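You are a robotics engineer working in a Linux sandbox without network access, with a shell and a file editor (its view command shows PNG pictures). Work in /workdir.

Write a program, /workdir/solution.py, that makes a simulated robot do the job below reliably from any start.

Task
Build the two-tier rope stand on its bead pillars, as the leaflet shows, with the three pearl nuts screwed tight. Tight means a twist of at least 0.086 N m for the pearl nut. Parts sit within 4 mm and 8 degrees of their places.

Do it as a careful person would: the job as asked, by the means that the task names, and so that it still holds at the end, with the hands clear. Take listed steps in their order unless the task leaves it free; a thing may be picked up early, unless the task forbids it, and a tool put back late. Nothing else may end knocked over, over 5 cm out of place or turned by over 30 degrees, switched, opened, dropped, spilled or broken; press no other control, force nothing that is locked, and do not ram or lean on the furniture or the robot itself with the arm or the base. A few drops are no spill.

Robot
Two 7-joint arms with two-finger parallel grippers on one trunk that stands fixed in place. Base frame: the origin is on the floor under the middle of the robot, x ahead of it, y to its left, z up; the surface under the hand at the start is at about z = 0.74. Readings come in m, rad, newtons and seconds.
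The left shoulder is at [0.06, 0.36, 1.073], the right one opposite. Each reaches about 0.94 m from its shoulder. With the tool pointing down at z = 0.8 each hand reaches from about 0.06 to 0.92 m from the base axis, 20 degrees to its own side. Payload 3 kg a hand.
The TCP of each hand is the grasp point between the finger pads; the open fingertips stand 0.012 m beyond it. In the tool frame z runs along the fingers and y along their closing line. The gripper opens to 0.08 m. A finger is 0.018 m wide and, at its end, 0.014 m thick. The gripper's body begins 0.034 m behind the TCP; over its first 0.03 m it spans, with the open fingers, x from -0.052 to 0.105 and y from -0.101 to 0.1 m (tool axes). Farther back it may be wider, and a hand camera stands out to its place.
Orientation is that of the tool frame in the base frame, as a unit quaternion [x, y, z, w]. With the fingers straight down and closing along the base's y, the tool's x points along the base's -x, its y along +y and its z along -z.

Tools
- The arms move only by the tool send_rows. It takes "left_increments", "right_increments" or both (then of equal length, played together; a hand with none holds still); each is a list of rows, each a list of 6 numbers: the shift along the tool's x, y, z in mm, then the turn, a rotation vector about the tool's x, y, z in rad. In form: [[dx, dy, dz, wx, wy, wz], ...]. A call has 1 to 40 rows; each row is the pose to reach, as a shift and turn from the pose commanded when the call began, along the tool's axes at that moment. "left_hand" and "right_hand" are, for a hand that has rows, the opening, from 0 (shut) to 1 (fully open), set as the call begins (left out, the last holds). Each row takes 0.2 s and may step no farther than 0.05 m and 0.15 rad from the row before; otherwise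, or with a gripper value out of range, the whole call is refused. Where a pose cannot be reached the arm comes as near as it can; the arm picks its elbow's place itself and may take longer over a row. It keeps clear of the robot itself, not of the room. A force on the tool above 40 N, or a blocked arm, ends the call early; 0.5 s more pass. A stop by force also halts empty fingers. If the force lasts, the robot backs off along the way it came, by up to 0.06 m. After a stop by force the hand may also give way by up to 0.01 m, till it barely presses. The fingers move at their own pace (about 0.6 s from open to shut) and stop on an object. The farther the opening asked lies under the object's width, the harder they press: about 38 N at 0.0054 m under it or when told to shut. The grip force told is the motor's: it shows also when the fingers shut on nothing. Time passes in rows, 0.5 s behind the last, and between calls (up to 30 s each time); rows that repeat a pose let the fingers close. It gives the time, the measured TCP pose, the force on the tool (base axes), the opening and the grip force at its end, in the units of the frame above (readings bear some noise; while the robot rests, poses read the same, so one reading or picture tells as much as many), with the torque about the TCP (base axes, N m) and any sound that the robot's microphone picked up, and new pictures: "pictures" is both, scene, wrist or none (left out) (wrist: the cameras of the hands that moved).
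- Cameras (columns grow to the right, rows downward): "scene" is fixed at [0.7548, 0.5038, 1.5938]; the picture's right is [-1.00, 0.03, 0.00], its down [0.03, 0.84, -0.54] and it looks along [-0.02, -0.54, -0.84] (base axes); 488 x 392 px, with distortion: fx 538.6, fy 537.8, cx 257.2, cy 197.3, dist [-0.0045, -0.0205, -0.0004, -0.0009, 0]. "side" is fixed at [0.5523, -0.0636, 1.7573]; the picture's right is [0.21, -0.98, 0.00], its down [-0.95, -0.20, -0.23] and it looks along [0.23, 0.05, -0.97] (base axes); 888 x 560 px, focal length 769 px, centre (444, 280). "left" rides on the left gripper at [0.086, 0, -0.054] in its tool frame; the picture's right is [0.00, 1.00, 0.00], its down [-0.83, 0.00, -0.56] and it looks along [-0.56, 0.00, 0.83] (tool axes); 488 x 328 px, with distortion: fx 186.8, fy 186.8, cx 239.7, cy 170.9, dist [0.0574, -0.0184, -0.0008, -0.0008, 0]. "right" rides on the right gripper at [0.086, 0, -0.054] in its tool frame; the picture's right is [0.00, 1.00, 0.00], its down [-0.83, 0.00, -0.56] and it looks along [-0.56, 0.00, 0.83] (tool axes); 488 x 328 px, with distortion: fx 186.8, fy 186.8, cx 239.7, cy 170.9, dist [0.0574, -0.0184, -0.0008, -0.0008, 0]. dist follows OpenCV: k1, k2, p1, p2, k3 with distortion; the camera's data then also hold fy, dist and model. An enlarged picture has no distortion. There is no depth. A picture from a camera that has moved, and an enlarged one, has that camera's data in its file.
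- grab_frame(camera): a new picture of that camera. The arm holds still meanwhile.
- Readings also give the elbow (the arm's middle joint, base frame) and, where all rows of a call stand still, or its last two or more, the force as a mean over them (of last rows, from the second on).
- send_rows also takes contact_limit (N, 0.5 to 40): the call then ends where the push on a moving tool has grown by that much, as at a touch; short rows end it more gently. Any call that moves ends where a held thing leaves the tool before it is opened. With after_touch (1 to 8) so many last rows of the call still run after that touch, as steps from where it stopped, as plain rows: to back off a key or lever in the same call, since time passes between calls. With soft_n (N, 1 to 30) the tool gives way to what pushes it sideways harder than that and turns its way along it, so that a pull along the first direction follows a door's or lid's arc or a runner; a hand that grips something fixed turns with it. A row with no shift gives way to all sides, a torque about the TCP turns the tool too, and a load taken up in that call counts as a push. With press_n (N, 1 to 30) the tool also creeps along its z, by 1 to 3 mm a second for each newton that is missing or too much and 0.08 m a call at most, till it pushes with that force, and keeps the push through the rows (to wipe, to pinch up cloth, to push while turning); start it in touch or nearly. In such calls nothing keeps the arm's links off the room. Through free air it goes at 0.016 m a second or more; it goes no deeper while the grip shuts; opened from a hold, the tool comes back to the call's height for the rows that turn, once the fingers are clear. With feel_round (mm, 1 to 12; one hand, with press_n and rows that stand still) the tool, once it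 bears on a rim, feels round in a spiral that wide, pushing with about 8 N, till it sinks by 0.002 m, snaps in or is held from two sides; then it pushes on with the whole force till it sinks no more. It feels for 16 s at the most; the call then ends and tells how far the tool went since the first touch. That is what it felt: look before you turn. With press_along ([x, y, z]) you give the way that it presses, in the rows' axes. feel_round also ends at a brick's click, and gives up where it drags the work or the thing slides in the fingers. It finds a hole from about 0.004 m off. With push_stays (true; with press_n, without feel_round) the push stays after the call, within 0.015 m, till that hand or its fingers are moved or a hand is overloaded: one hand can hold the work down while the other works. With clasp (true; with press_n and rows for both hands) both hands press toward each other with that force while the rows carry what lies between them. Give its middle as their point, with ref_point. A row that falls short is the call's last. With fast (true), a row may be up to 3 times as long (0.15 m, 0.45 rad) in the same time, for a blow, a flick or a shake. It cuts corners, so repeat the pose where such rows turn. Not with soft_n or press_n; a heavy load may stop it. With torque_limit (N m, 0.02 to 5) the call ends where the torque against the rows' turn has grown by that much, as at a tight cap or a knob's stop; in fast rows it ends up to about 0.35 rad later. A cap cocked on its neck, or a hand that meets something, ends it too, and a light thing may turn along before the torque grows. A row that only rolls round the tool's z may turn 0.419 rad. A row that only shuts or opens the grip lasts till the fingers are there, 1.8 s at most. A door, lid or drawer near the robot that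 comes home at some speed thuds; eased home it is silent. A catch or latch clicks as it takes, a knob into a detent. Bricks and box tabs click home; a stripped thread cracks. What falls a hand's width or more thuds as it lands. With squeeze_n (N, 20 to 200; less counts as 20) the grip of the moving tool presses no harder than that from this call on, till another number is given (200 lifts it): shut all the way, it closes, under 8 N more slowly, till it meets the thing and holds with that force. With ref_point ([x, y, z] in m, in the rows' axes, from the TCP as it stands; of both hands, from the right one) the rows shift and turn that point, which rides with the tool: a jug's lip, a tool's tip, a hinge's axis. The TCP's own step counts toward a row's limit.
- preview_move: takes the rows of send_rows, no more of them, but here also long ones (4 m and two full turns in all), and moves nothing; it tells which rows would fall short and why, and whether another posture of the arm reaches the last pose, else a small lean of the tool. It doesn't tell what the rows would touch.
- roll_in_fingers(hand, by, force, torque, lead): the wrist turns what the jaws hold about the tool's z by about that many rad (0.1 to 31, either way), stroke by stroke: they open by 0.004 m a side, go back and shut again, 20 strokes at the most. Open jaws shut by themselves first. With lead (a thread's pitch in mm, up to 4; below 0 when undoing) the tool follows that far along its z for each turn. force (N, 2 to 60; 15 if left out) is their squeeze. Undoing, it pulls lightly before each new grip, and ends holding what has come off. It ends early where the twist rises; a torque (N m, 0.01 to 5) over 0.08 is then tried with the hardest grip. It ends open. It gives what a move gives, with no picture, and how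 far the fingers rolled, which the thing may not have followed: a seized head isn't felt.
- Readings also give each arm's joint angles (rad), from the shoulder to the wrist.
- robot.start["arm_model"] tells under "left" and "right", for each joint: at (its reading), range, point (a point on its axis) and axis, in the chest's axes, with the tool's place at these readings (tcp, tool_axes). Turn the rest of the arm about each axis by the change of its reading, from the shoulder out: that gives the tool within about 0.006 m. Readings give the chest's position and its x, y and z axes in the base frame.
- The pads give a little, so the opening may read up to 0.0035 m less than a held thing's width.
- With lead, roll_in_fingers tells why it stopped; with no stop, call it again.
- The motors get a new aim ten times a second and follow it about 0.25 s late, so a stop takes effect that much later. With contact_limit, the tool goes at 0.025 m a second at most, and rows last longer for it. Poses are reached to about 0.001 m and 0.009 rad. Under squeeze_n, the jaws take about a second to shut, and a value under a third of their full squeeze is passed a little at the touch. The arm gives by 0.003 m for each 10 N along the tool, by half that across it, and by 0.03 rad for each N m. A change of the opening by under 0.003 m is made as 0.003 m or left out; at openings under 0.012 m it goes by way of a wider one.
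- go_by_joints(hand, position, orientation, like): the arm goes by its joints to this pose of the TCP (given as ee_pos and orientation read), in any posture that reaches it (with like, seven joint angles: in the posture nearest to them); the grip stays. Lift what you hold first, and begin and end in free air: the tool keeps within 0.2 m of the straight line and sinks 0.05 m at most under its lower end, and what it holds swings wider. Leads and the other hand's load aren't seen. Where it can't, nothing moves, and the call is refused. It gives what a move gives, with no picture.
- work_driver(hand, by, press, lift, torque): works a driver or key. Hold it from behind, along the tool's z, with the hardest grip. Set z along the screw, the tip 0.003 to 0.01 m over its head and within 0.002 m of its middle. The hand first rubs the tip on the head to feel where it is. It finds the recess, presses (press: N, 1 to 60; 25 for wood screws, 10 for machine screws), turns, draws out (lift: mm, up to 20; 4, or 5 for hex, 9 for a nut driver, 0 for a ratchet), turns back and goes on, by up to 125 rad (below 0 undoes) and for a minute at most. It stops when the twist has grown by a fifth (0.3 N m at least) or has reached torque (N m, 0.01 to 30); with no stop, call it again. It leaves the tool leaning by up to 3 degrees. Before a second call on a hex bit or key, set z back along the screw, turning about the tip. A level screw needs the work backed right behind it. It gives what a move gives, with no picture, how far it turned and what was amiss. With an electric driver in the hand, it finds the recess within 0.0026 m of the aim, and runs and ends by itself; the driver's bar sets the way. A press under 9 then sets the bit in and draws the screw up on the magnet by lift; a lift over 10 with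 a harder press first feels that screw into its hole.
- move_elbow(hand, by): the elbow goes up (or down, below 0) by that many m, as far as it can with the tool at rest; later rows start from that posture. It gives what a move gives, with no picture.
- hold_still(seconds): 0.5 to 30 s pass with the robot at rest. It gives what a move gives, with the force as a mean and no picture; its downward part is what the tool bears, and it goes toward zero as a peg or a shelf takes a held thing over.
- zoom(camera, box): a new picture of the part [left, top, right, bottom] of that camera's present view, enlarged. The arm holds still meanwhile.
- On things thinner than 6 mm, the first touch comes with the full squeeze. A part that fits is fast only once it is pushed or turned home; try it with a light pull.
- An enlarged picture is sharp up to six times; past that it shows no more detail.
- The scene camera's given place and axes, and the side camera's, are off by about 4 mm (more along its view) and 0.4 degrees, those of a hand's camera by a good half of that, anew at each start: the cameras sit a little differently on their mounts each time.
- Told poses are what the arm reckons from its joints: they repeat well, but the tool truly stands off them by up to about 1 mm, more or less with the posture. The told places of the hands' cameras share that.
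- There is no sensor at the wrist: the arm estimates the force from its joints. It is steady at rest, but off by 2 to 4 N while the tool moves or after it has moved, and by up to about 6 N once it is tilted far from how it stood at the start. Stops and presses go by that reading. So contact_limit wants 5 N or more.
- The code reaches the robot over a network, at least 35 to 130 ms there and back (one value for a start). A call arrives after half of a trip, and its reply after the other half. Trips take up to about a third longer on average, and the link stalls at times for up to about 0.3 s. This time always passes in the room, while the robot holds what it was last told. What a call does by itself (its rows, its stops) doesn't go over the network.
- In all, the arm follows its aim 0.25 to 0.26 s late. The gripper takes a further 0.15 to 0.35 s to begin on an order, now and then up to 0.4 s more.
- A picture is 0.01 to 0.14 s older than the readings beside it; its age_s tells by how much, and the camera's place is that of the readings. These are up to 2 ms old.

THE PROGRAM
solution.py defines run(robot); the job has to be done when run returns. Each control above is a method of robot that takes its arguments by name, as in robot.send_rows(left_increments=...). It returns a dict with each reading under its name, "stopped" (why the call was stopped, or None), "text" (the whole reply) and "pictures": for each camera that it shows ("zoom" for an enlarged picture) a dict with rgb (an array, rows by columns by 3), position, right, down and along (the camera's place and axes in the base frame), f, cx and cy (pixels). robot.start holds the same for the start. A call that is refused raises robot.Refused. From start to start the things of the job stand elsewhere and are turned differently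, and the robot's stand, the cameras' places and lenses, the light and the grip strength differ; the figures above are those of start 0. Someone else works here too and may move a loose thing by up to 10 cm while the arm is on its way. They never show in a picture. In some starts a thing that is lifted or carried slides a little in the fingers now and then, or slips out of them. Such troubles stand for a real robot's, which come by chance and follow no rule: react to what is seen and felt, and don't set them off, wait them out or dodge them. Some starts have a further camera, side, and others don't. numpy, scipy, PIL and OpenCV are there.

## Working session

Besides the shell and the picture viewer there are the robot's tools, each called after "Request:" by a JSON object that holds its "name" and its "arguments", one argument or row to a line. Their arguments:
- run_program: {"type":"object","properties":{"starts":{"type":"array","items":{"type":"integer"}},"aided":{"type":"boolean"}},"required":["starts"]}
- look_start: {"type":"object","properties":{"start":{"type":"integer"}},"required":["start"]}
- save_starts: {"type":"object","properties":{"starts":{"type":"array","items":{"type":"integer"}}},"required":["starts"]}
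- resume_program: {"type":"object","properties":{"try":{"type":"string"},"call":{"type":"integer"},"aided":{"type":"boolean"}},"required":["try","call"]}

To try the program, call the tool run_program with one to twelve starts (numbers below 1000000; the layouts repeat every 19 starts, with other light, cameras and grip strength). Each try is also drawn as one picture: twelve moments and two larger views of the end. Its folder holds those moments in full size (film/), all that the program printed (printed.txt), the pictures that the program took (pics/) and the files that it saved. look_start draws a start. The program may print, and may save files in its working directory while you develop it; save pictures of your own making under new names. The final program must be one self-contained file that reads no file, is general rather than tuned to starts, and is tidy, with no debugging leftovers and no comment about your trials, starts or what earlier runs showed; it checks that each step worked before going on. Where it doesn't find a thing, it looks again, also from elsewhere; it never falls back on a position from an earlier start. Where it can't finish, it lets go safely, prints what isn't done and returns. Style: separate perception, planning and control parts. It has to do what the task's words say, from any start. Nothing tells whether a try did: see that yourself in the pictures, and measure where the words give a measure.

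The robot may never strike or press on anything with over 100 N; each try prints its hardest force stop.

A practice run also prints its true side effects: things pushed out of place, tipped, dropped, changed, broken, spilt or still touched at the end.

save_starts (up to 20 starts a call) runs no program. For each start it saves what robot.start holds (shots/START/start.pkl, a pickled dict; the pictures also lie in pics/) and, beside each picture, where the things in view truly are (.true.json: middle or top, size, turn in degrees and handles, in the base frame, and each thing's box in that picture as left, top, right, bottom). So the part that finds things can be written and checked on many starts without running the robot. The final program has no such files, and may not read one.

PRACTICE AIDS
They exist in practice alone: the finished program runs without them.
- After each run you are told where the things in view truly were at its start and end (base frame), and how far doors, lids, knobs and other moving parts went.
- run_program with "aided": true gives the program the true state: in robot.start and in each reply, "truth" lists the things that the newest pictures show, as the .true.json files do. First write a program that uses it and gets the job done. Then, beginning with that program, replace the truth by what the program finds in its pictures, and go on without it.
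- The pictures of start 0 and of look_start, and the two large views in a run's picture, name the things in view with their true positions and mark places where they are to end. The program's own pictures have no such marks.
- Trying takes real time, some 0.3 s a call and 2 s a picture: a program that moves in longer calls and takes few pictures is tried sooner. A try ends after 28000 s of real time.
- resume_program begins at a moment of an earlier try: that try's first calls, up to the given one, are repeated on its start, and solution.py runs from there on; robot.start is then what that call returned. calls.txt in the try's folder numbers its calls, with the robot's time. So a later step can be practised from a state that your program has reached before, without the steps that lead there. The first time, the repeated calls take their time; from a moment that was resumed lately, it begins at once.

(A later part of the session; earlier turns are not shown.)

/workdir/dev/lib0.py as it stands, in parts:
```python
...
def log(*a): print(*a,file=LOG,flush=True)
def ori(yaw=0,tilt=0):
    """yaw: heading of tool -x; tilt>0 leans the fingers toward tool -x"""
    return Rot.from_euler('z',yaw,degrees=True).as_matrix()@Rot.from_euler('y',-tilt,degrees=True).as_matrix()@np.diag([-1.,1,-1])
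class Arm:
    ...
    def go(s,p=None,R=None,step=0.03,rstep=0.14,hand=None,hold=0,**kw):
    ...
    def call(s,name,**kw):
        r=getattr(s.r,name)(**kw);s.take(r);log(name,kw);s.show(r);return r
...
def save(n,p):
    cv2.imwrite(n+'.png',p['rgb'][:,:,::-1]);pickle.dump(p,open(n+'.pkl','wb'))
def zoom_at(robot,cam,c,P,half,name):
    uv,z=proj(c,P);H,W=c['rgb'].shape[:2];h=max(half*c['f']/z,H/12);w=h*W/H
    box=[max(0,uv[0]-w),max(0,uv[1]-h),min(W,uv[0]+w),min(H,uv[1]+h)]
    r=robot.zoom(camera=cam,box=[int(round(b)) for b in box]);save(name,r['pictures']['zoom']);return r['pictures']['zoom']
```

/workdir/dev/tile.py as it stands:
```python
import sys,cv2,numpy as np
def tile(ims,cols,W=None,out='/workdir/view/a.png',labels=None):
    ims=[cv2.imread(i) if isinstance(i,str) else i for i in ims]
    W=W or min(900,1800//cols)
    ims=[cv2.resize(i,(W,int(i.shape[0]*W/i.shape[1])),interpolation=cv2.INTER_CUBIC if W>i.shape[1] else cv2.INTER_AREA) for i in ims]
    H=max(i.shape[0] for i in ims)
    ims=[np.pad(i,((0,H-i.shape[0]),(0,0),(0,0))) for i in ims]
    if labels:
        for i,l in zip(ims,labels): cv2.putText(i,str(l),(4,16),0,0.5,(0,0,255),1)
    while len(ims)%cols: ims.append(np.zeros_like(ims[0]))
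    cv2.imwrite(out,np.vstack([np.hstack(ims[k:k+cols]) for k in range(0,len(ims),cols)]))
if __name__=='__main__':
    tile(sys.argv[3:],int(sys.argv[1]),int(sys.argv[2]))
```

View /workdir/view/a.png

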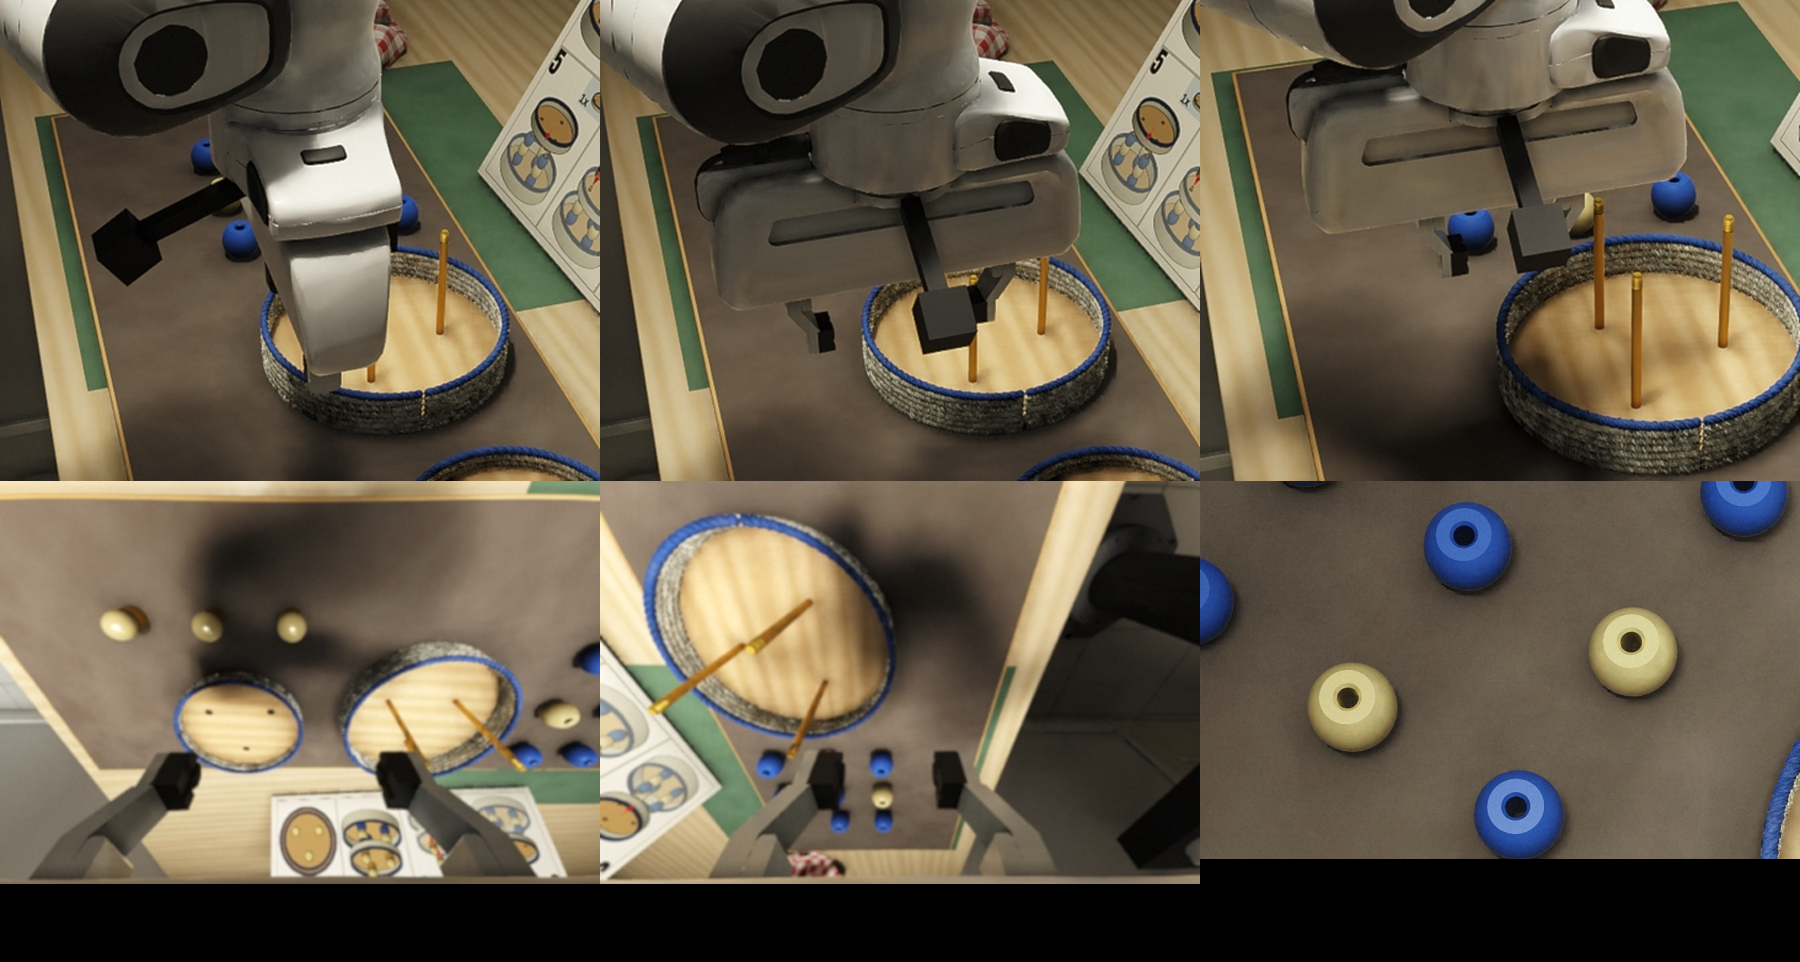

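```bash
cd /workdir; cat > dev/e2.py <<'E'
def run(robot):
    L,R=Arm(robot,'left'),Arm(robot,'right')
    sc=robot.start['pictures']['scene']; sd=robot.start['pictures']['side']
    # left hand seen by the right camera and scene
    L.go([0.66,0.05,0.90],ori(0,0),hand=0.4)
    zoom_at(robot,'scene',sc,L.p+[0,0,.04],0.1,'h0')
    L.go(R=ori(-90,0)); zoom_at(robot,'scene',sc,L.p+[0,0,.04],0.1,'h1')
    L.go(R=ori(0,0));L.go([0.5,0.3,1.0])
    # close views with right cam
    r=R.go([0.75,-0.05,0.90],ori(0,0),pictures='wrist');c=r['pictures']['right'];save('w0',c)
    zoom_at(robot,'right',c,[0.7775,-0.011,0.85],0.015,'tip0')
    zoom_at(robot,'right',c,[0.7775,-0.089,0.85],0.015,'tip1')
    zoom_at(robot,'right',c,[0.71,-0.05,0.78],0.03,'rim')
    r=R.go([0.82,-0.265,0.83],ori(0,0),pictures='wrist');c=r['pictures']['right'];save('w1',c)
    zoom_at(robot,'right',c,[0.7975,-0.226,0.755],0.015,'hole0')
    zoom_at(robot,'right',c,[0.745,-0.265,0.77],0.02,'rim2')
    R.go([0.75,-0.2,0.92])
    R.go([0.711,-0.05,0.90],ori(90,0),hand=0.35)
    R.go([0.711,-0.05,0.776],contact_limit=6)
    zoom_at(robot,'scene',sc,R.p+[0.03,0,0.03],0.1,'g0')
    R.go(hand=0,hold=6,squeeze_n=25)
    r=R.go(R.cp+[-0.04,0,0],contact_limit=10,step=0.005,pictures='scene');log(r['truth'])
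    zoom_at(robot,'scene',sc,R.p+[0.03,0,0.03],0.1,'g1')
    r=R.go(R.cp+[-0.05,0,0],contact_limit=10,step=0.005,pictures='scene')
    R.call('hold_still',seconds=1)
    R.go(R.cp+[0,0,0.01],contact_limit=10,step=0.005)
    R.call('hold_still',seconds=1)
    zoom_at(robot,'scene',sc,R.p+[0.03,0,0.03],0.1,'g2')
    R.go(R.cp+[0,0,-0.01],contact_limit=10,step=0.005)
    R.go(hand=0.35,hold=4)
    R.go(R.cp+[0,0,0.13])
E
cat dev/lib0.py dev/e2.py > solution.py
```

```text
(no output)
```

Request:
{"name": "run_program", "arguments": {
  "starts": [8],
  "aided": true
}}

```text
start 8: the program ran to its end; ended at 47 s after 28 calls; force stops 0; side effects: none; picture: runs/004_start8/film.png
truly, at the start (base frame, m): large rope tray middle [0.8, -0.05, 0.801], turned -90.0 degrees; small rope tray middle [0.82, -0.265, 0.76], turned -90.0 degrees; pillar bead middle [0.865, 0.11, 0.762], turned -90.0 degrees; pillar bead middle [0.795, 0.18, 0.762], turned -90.0 degrees; pillar bead middle [0.725, 0.25, 0.762], turned -90.0 degrees; pillar pearl middle [0.795, 0.11, 0.762], turned -90.0 degrees; pillar pearl middle [0.725, 0.18, 0.762], turned -90.0 degrees; pillar pearl middle [0.865, 0.25, 0.762], turned -90.0 degrees; pillar bead middle [0.725, 0.11, 0.762], turned -90.0 degrees; pillar bead middle [0.865, 0.18, 0.762], turned -90.0 degrees; pillar bead middle [0.795, 0.25, 0.762], turned -90.0 degrees; pearl nut middle [0.685, -0.2, 0.767], turned -90.0 degrees; pearl nut middle [0.685, -0.275, 0.767], turned -90.0 degrees; pearl nut middle [0.685, -0.35, 0.767], turned -90.0 degrees; brown work board middle [0.755, -0.05, 0.744], turned -90.0 degrees
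truly, at the end (base frame, m): large rope tray middle [0.709, -0.051, 0.801], turned -90.0 degrees; small rope tray middle [0.82, -0.265, 0.76], turned -90.0 degrees; pillar bead middle [0.865, 0.11, 0.762], turned -90.0 degrees; pillar bead middle [0.795, 0.18, 0.762], turned -90.0 degrees; pillar bead middle [0.725, 0.25, 0.762], turned -90.0 degrees; pillar pearl middle [0.795, 0.11, 0.762], turned -90.0 degrees; pillar pearl middle [0.725, 0.18, 0.762], turned -90.0 degrees; pillar pearl middle [0.865, 0.25, 0.762], turned -90.0 degrees; pillar bead middle [0.725, 0.11, 0.762], turned -90.0 degrees; pillar bead middle [0.865, 0.18, 0.762], turned -90.0 degrees; pillar bead middle [0.795, 0.25, 0.762], turned -90.0 degrees; pearl nut middle [0.685, -0.2, 0.767], turned -90.0 degrees; pearl nut middle [0.685, -0.275, 0.767], turned -90.0 degrees; pearl nut middle [0.685, -0.35, 0.767], turned -90.0 degrees; brown work board middle [0.755, -0.05, 0.744], turned -90.0 degrees
```

```bash
cd /workdir; tail -n 14 runs/004_start8/log.txt | sed 's/\["right joints.*//' | cut -c1-600; cd runs/004_start8; python3 ../../dev/tile.py 4 480 h0.png h1.png g0.png g2.png tip0.png tip1.png rim.png hole0.png w0.png w1.png rim2.png
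```

```text
right t 22.7 p [ 0.7108 -0.0499  0.9   ] err [-0.2  0.1  0. ] [-4.  1.  3.] f [-0.4 -0.8  0.2] tq [ 0.3  -0.05  0.22] w 0.0277 0.0 q [0.131, 0.766, 0.412, 1.443, -0.337, 1.005, -0.951] None 
right t 28.3 p [ 0.7106 -0.0494  0.7756] err [-0.4  0.6 -0.4] [-1.  1. -3.] f [-0.2 -0.1  0.5] tq [ 0.16 -0.12  0.1 ] w 0.0277 0.1 q [0.175, 0.974, 0.347, 1.408, -0.393, 0.831, -0.92] None 
right t 31.5 p [ 0.7108 -0.0493  0.7759] err [-0.2  0.7 -0.1] [-1. -1.  0.] f [-0.5  0.3  0.8] tq [ 0.23 -0.24  0.22] w 0.0065 26.9 q [0.176, 0.972, 0.347, 1.412, -0.394, 0.826, -0.92] None 
right t 33.9 p [ 0.6711 -0.0498  0.7763] err [0.1 0.2 0.3] [-1. -1.  0.] f [ 1.1 -0.6  0.2] tq [ 0.46 -0.12  0.03] w 0.0065 26.6 q [0.164, 0.871, 0.351, 1.607, -0.407, 0.733, -0.866] None 
[{'name': 'large rope tray', 'centre': [0.76, -0.051, 0.801], 'size': [0.184, 0.184, 0.104], 'yaw': -90.0, 'tilt': 0, 'foot_top_z': [0.749, 0.852]}, {'name': 'small rope tray', 'centre': [0.82, -0.265, 0.76], 'size': [0.156, 0.156, 0.023], 'yaw': -90.0, 'tilt': 0, 'foot_top_z': [0.749, 0.772]}, {'name': 'pillar bead', 'centre': [0.865, 0.11, 0.762], 'size': [0.03, 0.03, 0.026], 'yaw': -90.0, 'tilt': 0, 'foot_top_z': [0.749, 0.775]}, {'name': 'pillar bead', 'centre': [0.795, 0.18, 0.762], 'size': [0.03, 0.03, 0.026], 'yaw': -90.0, 'tilt': 0, 'foot_top_z': [0.749, 0.775]}, {'name': 'pillar bead'
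right t 36.9 p [ 0.6217 -0.05    0.7763] err [0.7 0.  0.3] [-1. -1. -1.] f [ 3.7 -1.7  3.2] tq [ 0.25 -0.07  0.09] w 0.0065 26.5 q [0.143, 0.771, 0.375, 1.812, -0.443, 0.641, -0.787] None 
hold_still {'seconds': 1}
right t 38.5 p [ 0.6216 -0.05    0.7763] err [0.6 0.  0.3] [-1. -1. -1.] f [ 3.8 -1.8  3.1] tq [ 0.29 -0.07  0.09] w 0.0065 26.7 q [0.143, 0.771, 0.375, 1.812, -0.445, 0.641, -0.787] None []
right t 39.8 p [ 0.6204 -0.0502  0.7854] err [-0.6 -0.2 -0.6] [-3. 11.  0.] f [ 0.2 -1.3 -2.9] tq [ 0.15  0.1  -0.33] w 0.0065 25.8 q [0.133, 0.754, 0.389, 1.815, -0.429, 0.667, -0.799] None 
hold_still {'seconds': 1}
right t 41.4 p [ 0.6206 -0.0498  0.7856] err [-0.4  0.2 -0.4] [ 1. -1.  0.] f [ 1.2 -1.6 -3.2] tq [ 0.23  0.27 -0.13] w 0.0065 26.8 q [0.136, 0.75, 0.386, 1.822, -0.435, 0.651, -0.792] None []
right t 42.8 p [ 0.6204 -0.0499  0.7766] err [-0.6  0.1  0.6] [-0. -6. -3.] f [-0.2 -2.  -2.3] tq [ 0.45 -0.11  0.01] w 0.0065 26.6 q [0.145, 0.766, 0.374, 1.82, -0.447, 0.634, -0.782] None 
right t 44.8 p [ 0.6201 -0.05    0.7755] err [-0.9  0.  -0.5] [ 1.  1. -3.] f [-0.9 -2.2 -0.6] tq [ 0.41 -0.21  0.08] w 0.0285 0.1 q [0.141, 0.771, 0.379, 1.815, -0.442, 0.639, -0.789] None 
right t 46.4 p [ 0.6206 -0.0496  0.9057] err [-0.4  0.4 -0.3] [ 1.  1. -3.] f [ 1.9 -0.5 -1.1] tq [ 0.04  0.3  -0.13] w 0.0285 0.0 q [0.065, 0.527, 0.485, 1.848, -0.316, 0.845, -0.866] None 
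```

View /workdir/view/a.png

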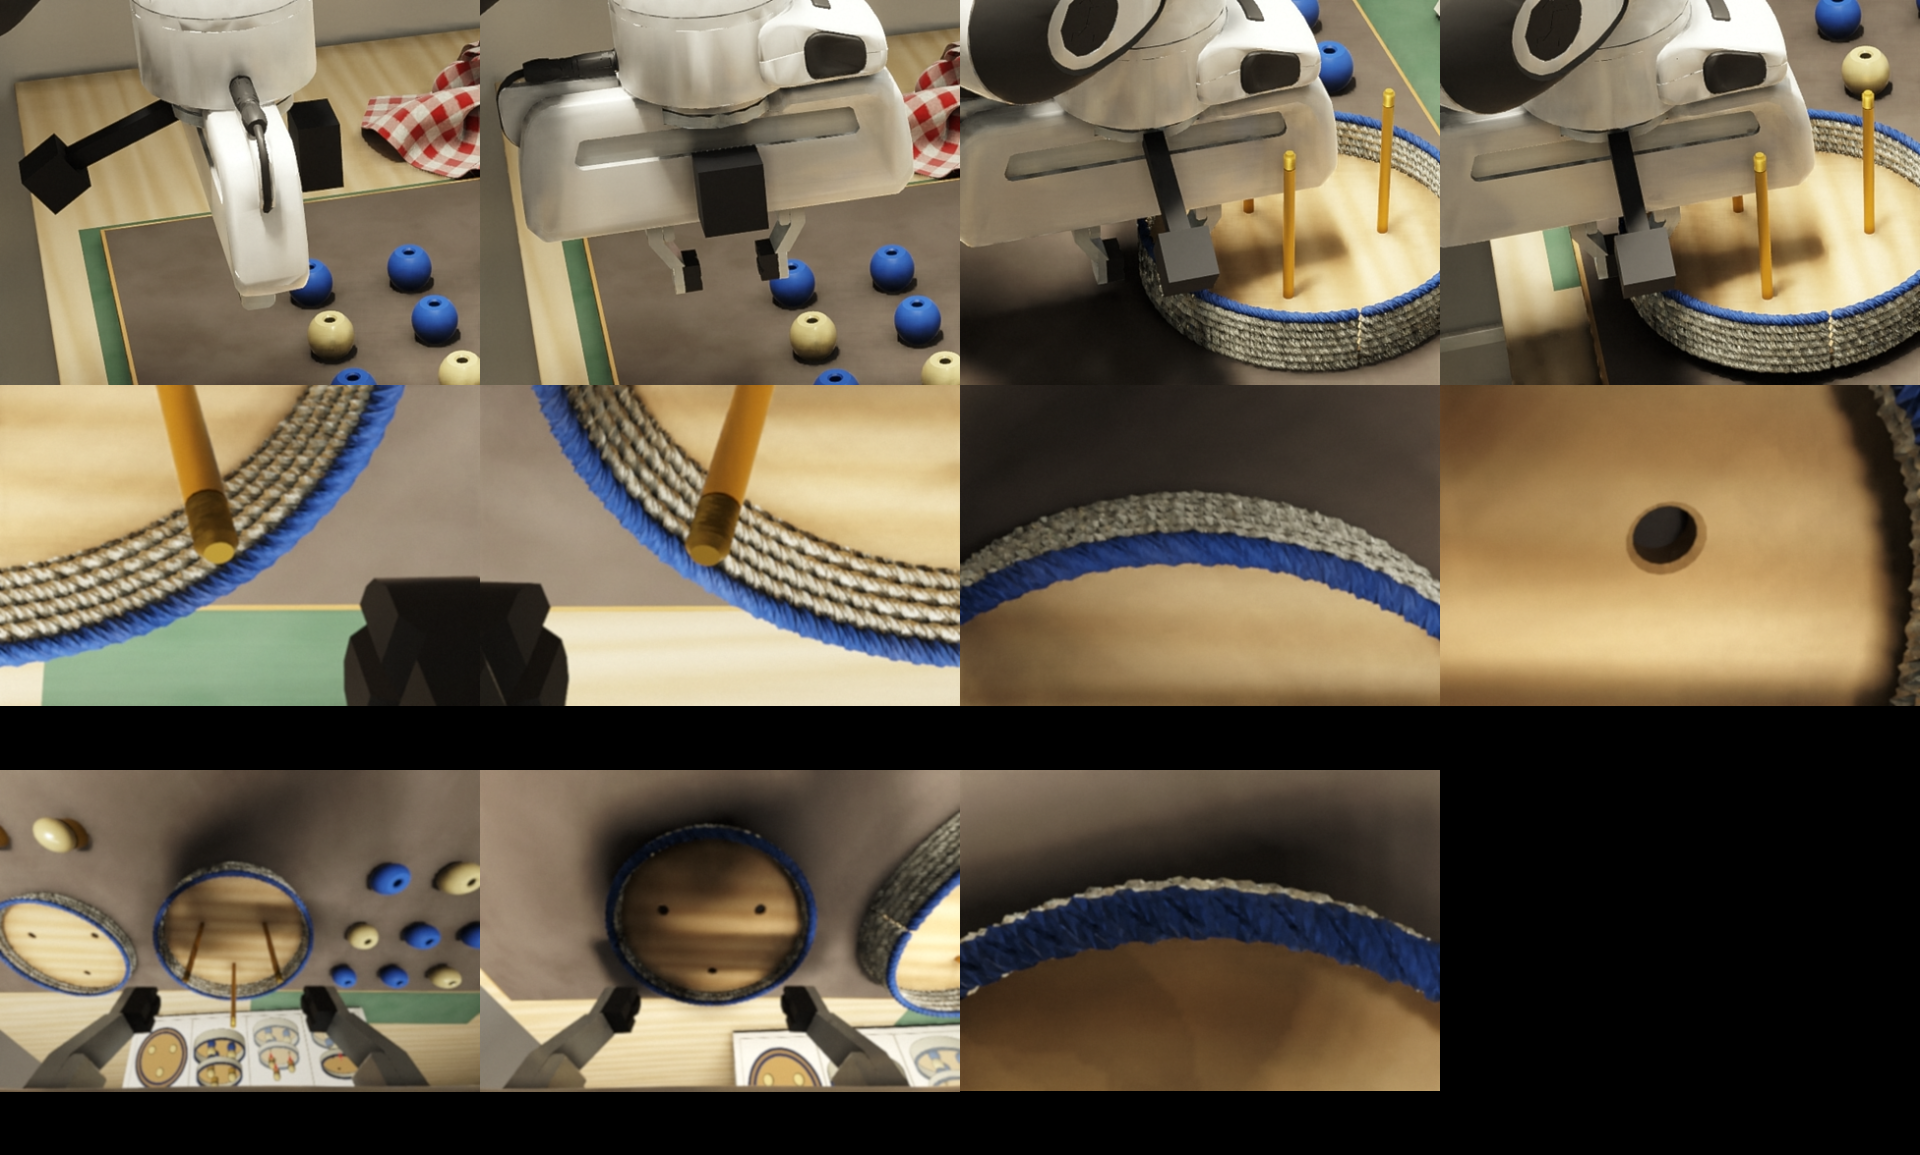

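```bash
cd /workdir; cat > dev/m1.py <<'E'
import pickle,cv2,numpy as np
def ray(c,uv):
    uv=np.asarray(uv,float); return c['along']+((uv[...,0:1]-c['cx'])*c['right']+(uv[...,1:2]-c['cy'])*c['down'])/c['f']
def onz(c,uv,z):
    r=ray(c,uv); return c['position']+r*((z-c['position'][2])/r[...,2:3])
def circ(P):
    A=np.c_[2*P,np.ones(len(P))];s=np.linalg.lstsq(A,(P**2).sum(1),rcond=None)[0];return s[:2],np.sqrt(s[2]+s[0]**2+s[1]**2)
c=pickle.load(open('runs/003_start8/s_small.pkl','rb'));im=c['rgb'].astype(float)
g=im.mean(2);n,l,st,ce=cv2.connectedComponentsWithStats((g<90).astype(np.uint8))
H=[]
for i in range(1,n):
    if 100<st[i,4]<700 and abs(st[i,2]-st[i,3])<5: P=onz(c,ce[i],0.754);H.append(P);print(P,2*np.sqrt(st[i,4]/np.pi)*np.linalg.norm(P-c['position'])/c['f'])
H=np.array(H);print(H.mean(0),np.linalg.norm(H-H.mean(0),axis=1),np.degrees(np.arctan2(*(H-H.mean(0))[:,1::-1].T)))
for f,z,C in [('s_small',0.770,(0.82,-0.265)),('s_big',0.783,(0.8,-0.05))]:
    c=pickle.load(open(f'runs/003_start8/{f}.pkl','rb'));im=c['rgb'].astype(float)
    v,u=np.nonzero(im[...,2]>im[...,0]*1.4);P=onz(c,np.c_[u,v],z)[:,:2];P=P[np.linalg.norm(P-C,axis=1)<0.1];cc,r=circ(P);print(f,cc,r,np.percentile(np.linalg.norm(P-cc,axis=1),[2,98]))
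# side-on rectified views
def vert(c,C,half,z0,z1,px=0.0001):
    d=np.r_[C,0]-c['position'];d[2]=0;d/=np.linalg.norm(d);t=np.array([d[1],-d[0],0])
    s,z=np.meshgrid(np.arange(-half,half,px),np.arange(z1,z0,-px));P=np.r_[C,0]+s[...,None]*t+z[...,None]*[0,0,1]-c['position']
    w=P@c['along'];return cv2.remap(c['rgb'][...,::-1].copy(),(c['cx']+c['f']*(P@c['right'])/w).astype('f'),(c['cy']+c['f']*(P@c['down'])/w).astype('f'),cv2.INTER_CUBIC)
E
python3 dev/m1.py
cat > dev/e3.py <<'E'
def run(robot):
    L,R=Arm(robot,'left'),Arm(robot,'right')
    sc=robot.start['pictures']['scene']
    def side(P,nm,half):
        c=R.last['pictures']['right'];zoom_at(robot,'right',c,P,half,nm)
    # low, near-level views: flip hand so that the camera looks level
    R.go([0.66,-0.275,0.90],ori(0,0));R.go([0.66,-0.275,0.86],ori(0,40));R.go([0.672,-0.275,0.83],ori(0,40),pictures='wrist');save('w0',R.last['pictures']['right'])
    side([0.685,-0.275,0.767],'nut',0.022);side([0.745,-0.265,0.76],'rim',0.022)
    R.go([0.66,-0.275,0.90],ori(0,20));R.go([0.66,-0.05,0.90],ori(0,50),pictures='wrist');save('w1',R.last['pictures']['right'])
    side([0.7775,-0.011,0.845],'tip',0.015);side([0.7775,-0.011,0.80],'rod',0.07)
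    R.go([0.66,-0.05,0.92],ori(0,20));R.go([0.6,-0.25,0.95],ori(0,0))
    L.go([0.66,0.18,0.90],ori(0,0));L.go([0.66,0.18,0.86],ori(0,40));L.go([0.69,0.18,0.83],ori(0,40),pictures='wrist')
    zoom_at(robot,'left',L.last['pictures']['left'],[0.725,0.18,0.762],0.018,'bead')
    L.go([0.66,0.18,0.90],ori(0,0))
    R.go([0.685,-0.275,0.85],hand=0.55);R.go([0.685,-0.275,0.778],contact_limit=6);R.go(hand=0,hold=5,squeeze_n=30);R.go([0.685,-0.275,0.9],pictures='wrist');save('w2',R.last['pictures']['right'])
    R.go([0.66,-0.15,0.95],ori(60,60))
    r=L.go([0.66,0.10,0.97],ori(-90,55),pictures='wrist');save('w3',r['pictures']['left'])
    zoom_at(robot,'left',r['pictures']['left'],R.p+R.R[:,2]*0.02,0.02,'under')
    L.go([0.6,0.25,0.97],ori(0,0))
    R.go([0.685,-0.275,0.9],ori(0,0));R.go([0.685,-0.275,0.779],contact_limit=6);R.go(hand=0.55,hold=4);R.go([0.685,-0.275,0.9])
E
cat dev/lib0.py dev/e3.py > solution.py
```

```text
[ 0.85917349 -0.26235498  0.754     ] 0.008565917405148747
[ 0.79340744 -0.2240746   0.754     ] 0.008406578098565756
[ 0.86151661 -0.39803716  0.754     ] 0.004463392567064863
[ 0.79311982 -0.30023102  0.754     ] 0.008700604766117174
[ 0.82680434 -0.29617444  0.754     ] [0.04681364 0.07945905 0.10761485 0.0339279 ] [  46.25524746  114.85374065  -71.18217095 -173.1330197 ]
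s_small [ 0.81508786 -0.26199921] 0.0749463644270367 [0.07225466 0.07755622]
s_big [ 0.79627969 -0.04720279] 0.08905448376058593 [0.08637384 0.09167229]
```

Request:
{"name": "run_program", "arguments": {
  "starts": [8],
  "aided": true
}}

```text
start 8: the program ran to its end; ended at 52 s after 28 calls; force stops 0; side effects: none; picture: runs/005_start8/film.png
truly, at the start (base frame, m): large rope tray middle [0.8, -0.05, 0.801], turned -90.0 degrees; small rope tray middle [0.82, -0.265, 0.76], turned -90.0 degrees; pillar bead middle [0.865, 0.11, 0.762], turned -90.0 degrees; pillar bead middle [0.795, 0.18, 0.762], turned -90.0 degrees; pillar bead middle [0.725, 0.25, 0.762], turned -90.0 degrees; pillar pearl middle [0.795, 0.11, 0.762], turned -90.0 degrees; pillar pearl middle [0.725, 0.18, 0.762], turned -90.0 degrees; pillar pearl middle [0.865, 0.25, 0.762], turned -90.0 degrees; pillar bead middle [0.725, 0.11, 0.762], turned -90.0 degrees; pillar bead middle [0.865, 0.18, 0.762], turned -90.0 degrees; pillar bead middle [0.795, 0.25, 0.762], turned -90.0 degrees; pearl nut middle [0.685, -0.2, 0.767], turned -90.0 degrees; pearl nut middle [0.685, -0.275, 0.767], turned -90.0 degrees; pearl nut middle [0.685, -0.35, 0.767], turned -90.0 degrees; brown work board middle [0.755, -0.05, 0.744], turned -90.0 degrees
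truly, at the end (base frame, m): large rope tray middle [0.8, -0.05, 0.801], turned -90.0 degrees; small rope tray middle [0.82, -0.265, 0.76], turned -90.0 degrees; pillar bead middle [0.865, 0.11, 0.762], turned -90.0 degrees; pillar bead middle [0.795, 0.18, 0.762], turned -90.0 degrees; pillar bead middle [0.725, 0.25, 0.762], turned -90.0 degrees; pillar pearl middle [0.795, 0.11, 0.762], turned -90.0 degrees; pillar pearl middle [0.725, 0.18, 0.762], turned -90.0 degrees; pillar pearl middle [0.865, 0.25, 0.762], turned -90.0 degrees; pillar bead middle [0.725, 0.11, 0.762], turned -90.0 degrees; pillar bead middle [0.865, 0.18, 0.762], turned -90.0 degrees; pillar bead middle [0.795, 0.25, 0.762], turned -90.0 degrees; pearl nut middle [0.685, -0.2, 0.767], turned -90.0 degrees; pearl nut middle [0.684, -0.276, 0.767], turned -90.0 degrees; pearl nut middle [0.685, -0.35, 0.767], turned -90.0 degrees; brown work board middle [0.755, -0.05, 0.744], turned -90.0 degrees
```

```bash
cd /workdir/runs/005_start8; grep -n " 3[0-9]\.[0-9] q\| 2[0-9]\.[0-9] q" log.txt | cut -c1-170; python3 ../../dev/tile.py 4 480 w0.png nut.png rim.png bead.png w1.png tip.png rod.png w2.png w3.png under.png
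```

```text
14:right t 29.1 p [ 0.685  -0.2745  0.7775] err [ 0.   0.5 -0.5] [ 2. -0. -4.] f [-0.4 -0.3  0.7] tq [ 0.13 -0.17  0.21] w 0.0243 28.8 q [0.229, 0.698, -0.093, 1.874, 0.1
15:right t 30.7 p [ 0.685  -0.2739  0.9   ] err [0.  1.1 0. ] [ 2. -0. -4.] f [-0.4  0.5 -1.3] tq [ 0.01  0.   -0.11] w 0.0243 28.8 q [0.246, 0.459, -0.117, 1.901, 0.077,
16:right t 33.7 p [ 0.66   -0.1493  0.9499] err [ 0.   0.7 -0.1] [1. 2. 1.] f [-1.7 -2.  -0.8] tq [ 0.3  -0.11 -0.12] w 0.0243 28.6 q [-0.777, 0.646, 1.148, 2.126, 1.477,
19:right t 43.3 p [ 0.6848 -0.2749  0.8995] err [-0.2  0.1 -0.5] [-2.  4. -0.] f [ 0.2 -0.7 -0.5] tq [ 0.34 -0.01  0.05] w 0.0243 29.3 q [0.269, 0.461, -0.143, 1.899, 0.0
20:right t 48.8 p [ 0.6846 -0.2744  0.7789] err [-0.4  0.6 -0.1] [0. 2. 2.] f [ 0.1 -0.3 -0.1] tq [0.18 0.12 0.04] w 0.0243 29.4 q [0.241, 0.696, -0.105, 1.874, 0.122, 0.
```

View /workdir/view/a.png

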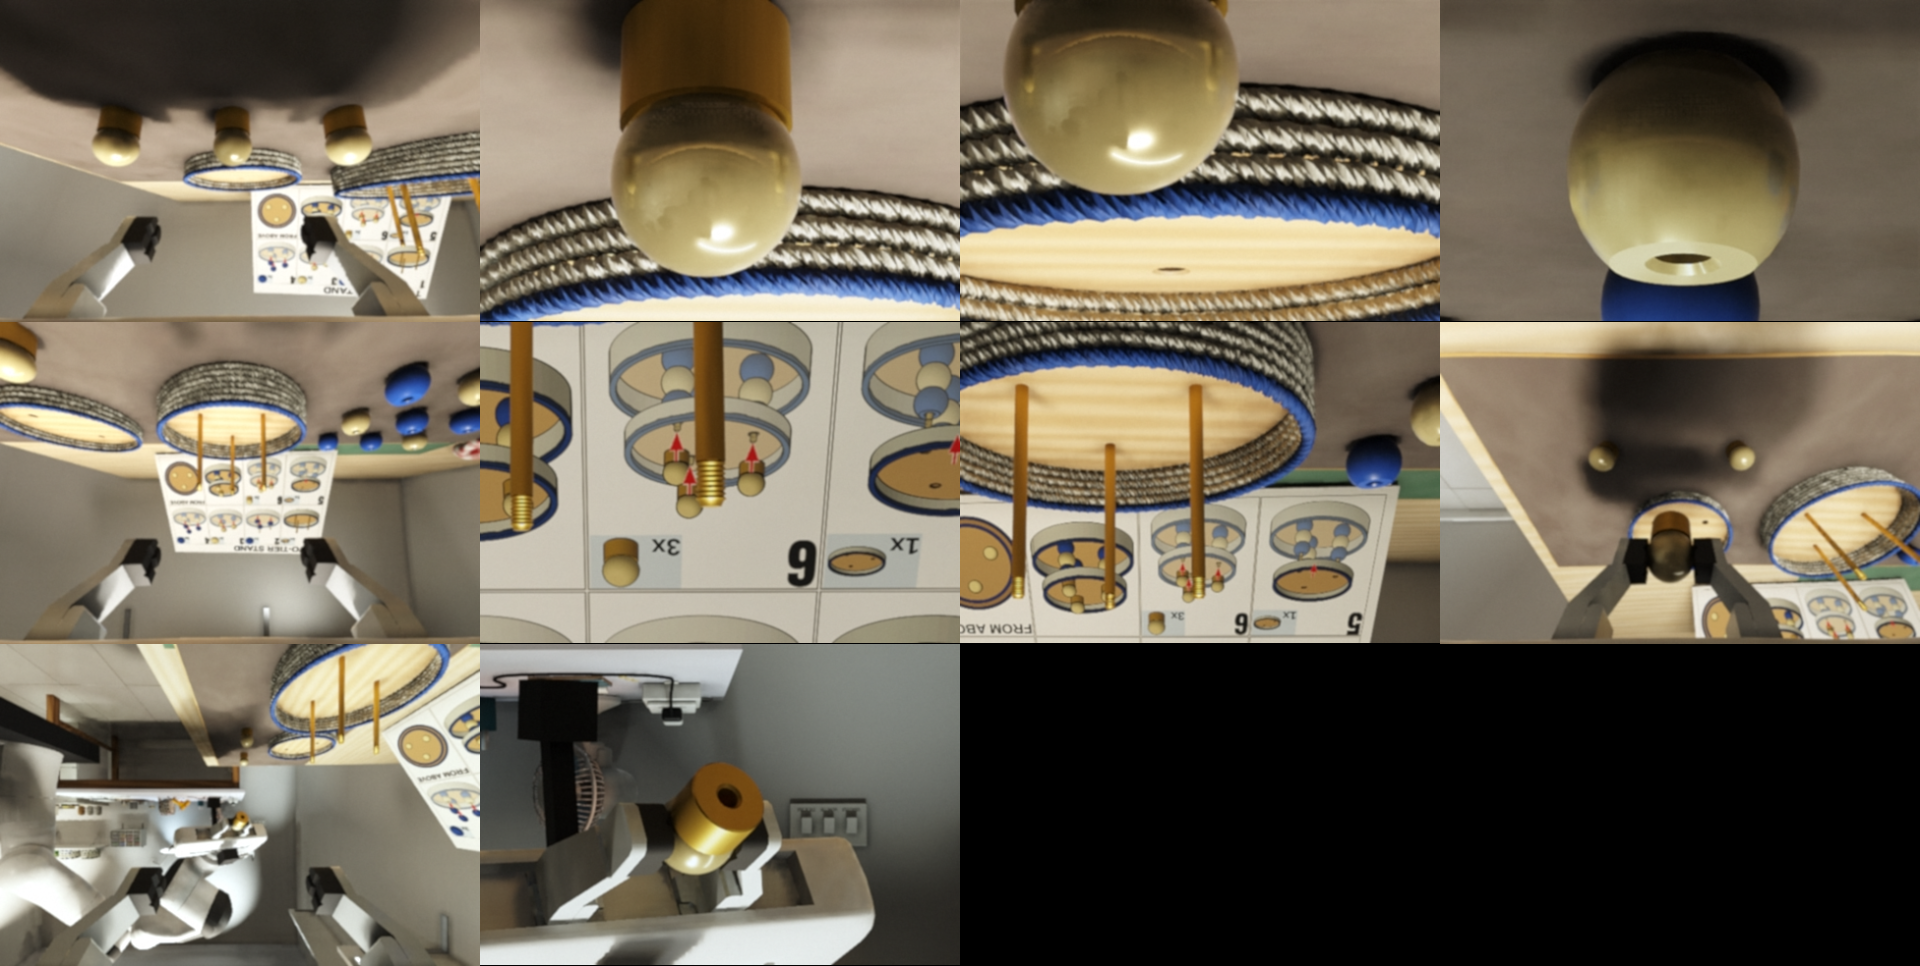

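```bash
cd /workdir; cat > dev/e4.py <<'E'
def T(r,name): return [np.array(t['centre']) for t in r['truth'] if t['name']==name]
def run(robot):
    L,R=Arm(robot,'left'),Arm(robot,'right')
    sc=robot.start['pictures']['scene'];s=robot.start
    big=T(s,'large rope tray')[0];small=T(s,'small rope tray')[0];nuts=T(s,'pearl nut')
    blue=sorted(T(s,'pillar bead'),key=lambda p:round(p[0],2)-p[1]*.01);pearl=sorted(T(s,'pillar pearl'),key=lambda p:p[0])
    g=np.array([big[0]-0.089,big[1],0.776])
    R.go(g+[0,0,.125],ori(90,0),hand=0.35);R.go(g+[0,0,.03]);R.go(g,contact_limit=6);R.go(hand=0,hold=4,squeeze_n=25)
    R.go(g+[-0.10,0.02,0],step=0.008);R.go(hand=0.35,hold=4);R.go(R.cp+[0,0,.14]);r=R.go([0.55,-0.33,0.98],ori(0,0),pictures='scene')
    big=T(r,'large rope tray')[0];log('BIG',big)
    rods=[np.r_[big[:2]+0.044*np.array([np.cos(a),np.sin(a)]),0.852] for a in np.radians([0,120,240])]
    for k,b in enumerate(blue[:3]+pearl+blue[3:]):
        rod=rods[k%3];d=np.hypot(b[0]-.06,b[1]-.36);hd=np.degrees(np.arctan2(b[1]-.36,b[0]-.06))
        O=ori(0,0) if d<0.79 else ori(hd+180,-(15 if d<0.82 else 27))
        g=b+[0,0,0.001]-O[:,2]*0.003
        log('--- bead',k,b)
        L.go([g[0]-0.03,g[1],0.9],O,hand=0.56);L.go(g+[0,0,.035]);L.go(g,contact_limit=6);L.go(hand=0,hold=4,squeeze_n=25)
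        L.go([g[0]-.02,g[1],0.89]);off=g-b
        r=L.go(rod+off+[0,0,0.013+0.008],pictures='wrist');save(f'b{k}',r['pictures']['left'])
        zoom_at(robot,'left',r['pictures']['left'],rod+[0,0,0.015],0.03,f'bz{k}')
        L.go(rod+off+[0,0,-0.028 if d<0.79 else -0.012],contact_limit=6)
        L.go(hand=0.5,hold=4);L.go(np.r_[L.cp[:2],0.9])
    r=L.go([0.55,0.3,0.98],pictures='scene');log([(t['name'][-5:],t['centre'],t['tilt']) for t in r['truth']]);zoom_at(robot,'scene',sc,big,0.1,'stack')
    big=T(r,'large rope tray')[0]
    g=np.array([small[0]-0.075,small[1],0.770])
    R.go(g+[0,0,.125],ori(90,0),hand=0.3);R.go(g+[0,0,.03]);R.go(g,contact_limit=6);R.go(hand=0,hold=4,squeeze_n=60)
    r=R.go(g+[0,0,0.115],pictures='both');save('t0',r['pictures']['right']);log([t for t in r['truth'] if 'small' in t['name']])
    g=np.array([big[0]-0.075,big[1],0.770+0.103+0.006])
    r=R.go(g,pictures='both');save('t1',r['pictures']['right']);log([t for t in r['truth'] if 'tray' in t['name']])
    r=R.go(g-[0,0,0.035],contact_limit=6,pictures='both');save('t2',r['pictures']['right']);log([t for t in r['truth'] if 'tray' in t['name']])
    R.go(hand=0.25,hold=4);r=R.go(R.cp+[0,0,.07],pictures='scene');log([t for t in r['truth'] if 'tray' in t['name']]);zoom_at(robot,'scene',sc,big,0.1,'tray')
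E
cat dev/lib0.py dev/e4.py > solution.py
```

```text
(no output)
```

Request:
{"name": "run_program", "arguments": {
  "starts": [8],
  "aided": true
}}

```text
start 8: the program crashed; ended at 196 s after 99 calls; force stops 0; side effects: none; picture: runs/006_start8/film.png
truly, at the start (base frame, m): large rope tray middle [0.8, -0.05, 0.801], turned -90.0 degrees; small rope tray middle [0.82, -0.265, 0.76], turned -90.0 degrees; pillar bead middle [0.865, 0.11, 0.762], turned -90.0 degrees; pillar bead middle [0.795, 0.18, 0.762], turned -90.0 degrees; pillar bead middle [0.725, 0.25, 0.762], turned -90.0 degrees; pillar pearl middle [0.795, 0.11, 0.762], turned -90.0 degrees; pillar pearl middle [0.725, 0.18, 0.762], turned -90.0 degrees; pillar pearl middle [0.865, 0.25, 0.762], turned -90.0 degrees; pillar bead middle [0.725, 0.11, 0.762], turned -90.0 degrees; pillar bead middle [0.865, 0.18, 0.762], turned -90.0 degrees; pillar bead middle [0.795, 0.25, 0.762], turned -90.0 degrees; pearl nut middle [0.685, -0.2, 0.767], turned -90.0 degrees; pearl nut middle [0.685, -0.275, 0.767], turned -90.0 degrees; pearl nut middle [0.685, -0.35, 0.767], turned -90.0 degrees; brown work board middle [0.755, -0.05, 0.744], turned -90.0 degrees
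truly, at the end (base frame, m): large rope tray middle [0.699, -0.031, 0.801], turned -90.0 degrees; small rope tray middle [0.82, -0.265, 0.76], turned -90.0 degrees; pillar bead middle [0.865, 0.11, 0.762], turned -90.0 degrees; pillar bead middle [0.795, 0.18, 0.762], turned -90.0 degrees; pillar bead middle [0.743, -0.03, 0.772], turned -90.0 degrees; pillar pearl middle [0.677, 0.007, 0.798], turned -89.0 degrees; pillar pearl middle [0.743, -0.031, 0.798], turned -90.0 degrees; pillar pearl middle [0.865, 0.25, 0.762], turned -90.0 degrees; pillar bead middle [0.678, 0.007, 0.772], turned -86.0 degrees; pillar bead middle [0.865, 0.18, 0.762], turned -90.0 degrees; pillar bead middle [0.677, -0.069, 0.772], turned -90.0 degrees; pearl nut middle [0.685, -0.2, 0.767], turned -90.0 degrees; pearl nut middle [0.685, -0.275, 0.767], turned -90.0 degrees; pearl nut middle [0.685, -0.35, 0.767], turned -90.0 degrees; napkin middle [0.926, 0.512, 0.758], its own corners [[0.93, 0.625, 0.741], [0.967, 0.533, 0.741], [0.885, 0.418, 0.741], [0.84, 0.572, 0.741]], 33% lying open; brown work board middle [0.755, -0.05, 0.744], turned -90.0 degrees
Traceback (most recent call last):
  File "solution.py", line 66, in run
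    r=L.go([0.55,0.3,0.98],pictures='scene');log([(t['name'][-5:],t['centre'],t['tilt']) for t in r['truth']]);zoom_at(robot,'scene',sc,big,0.1,'stack')
                                                                              ~^^^^^^^^
KeyError: 'tilt'
```

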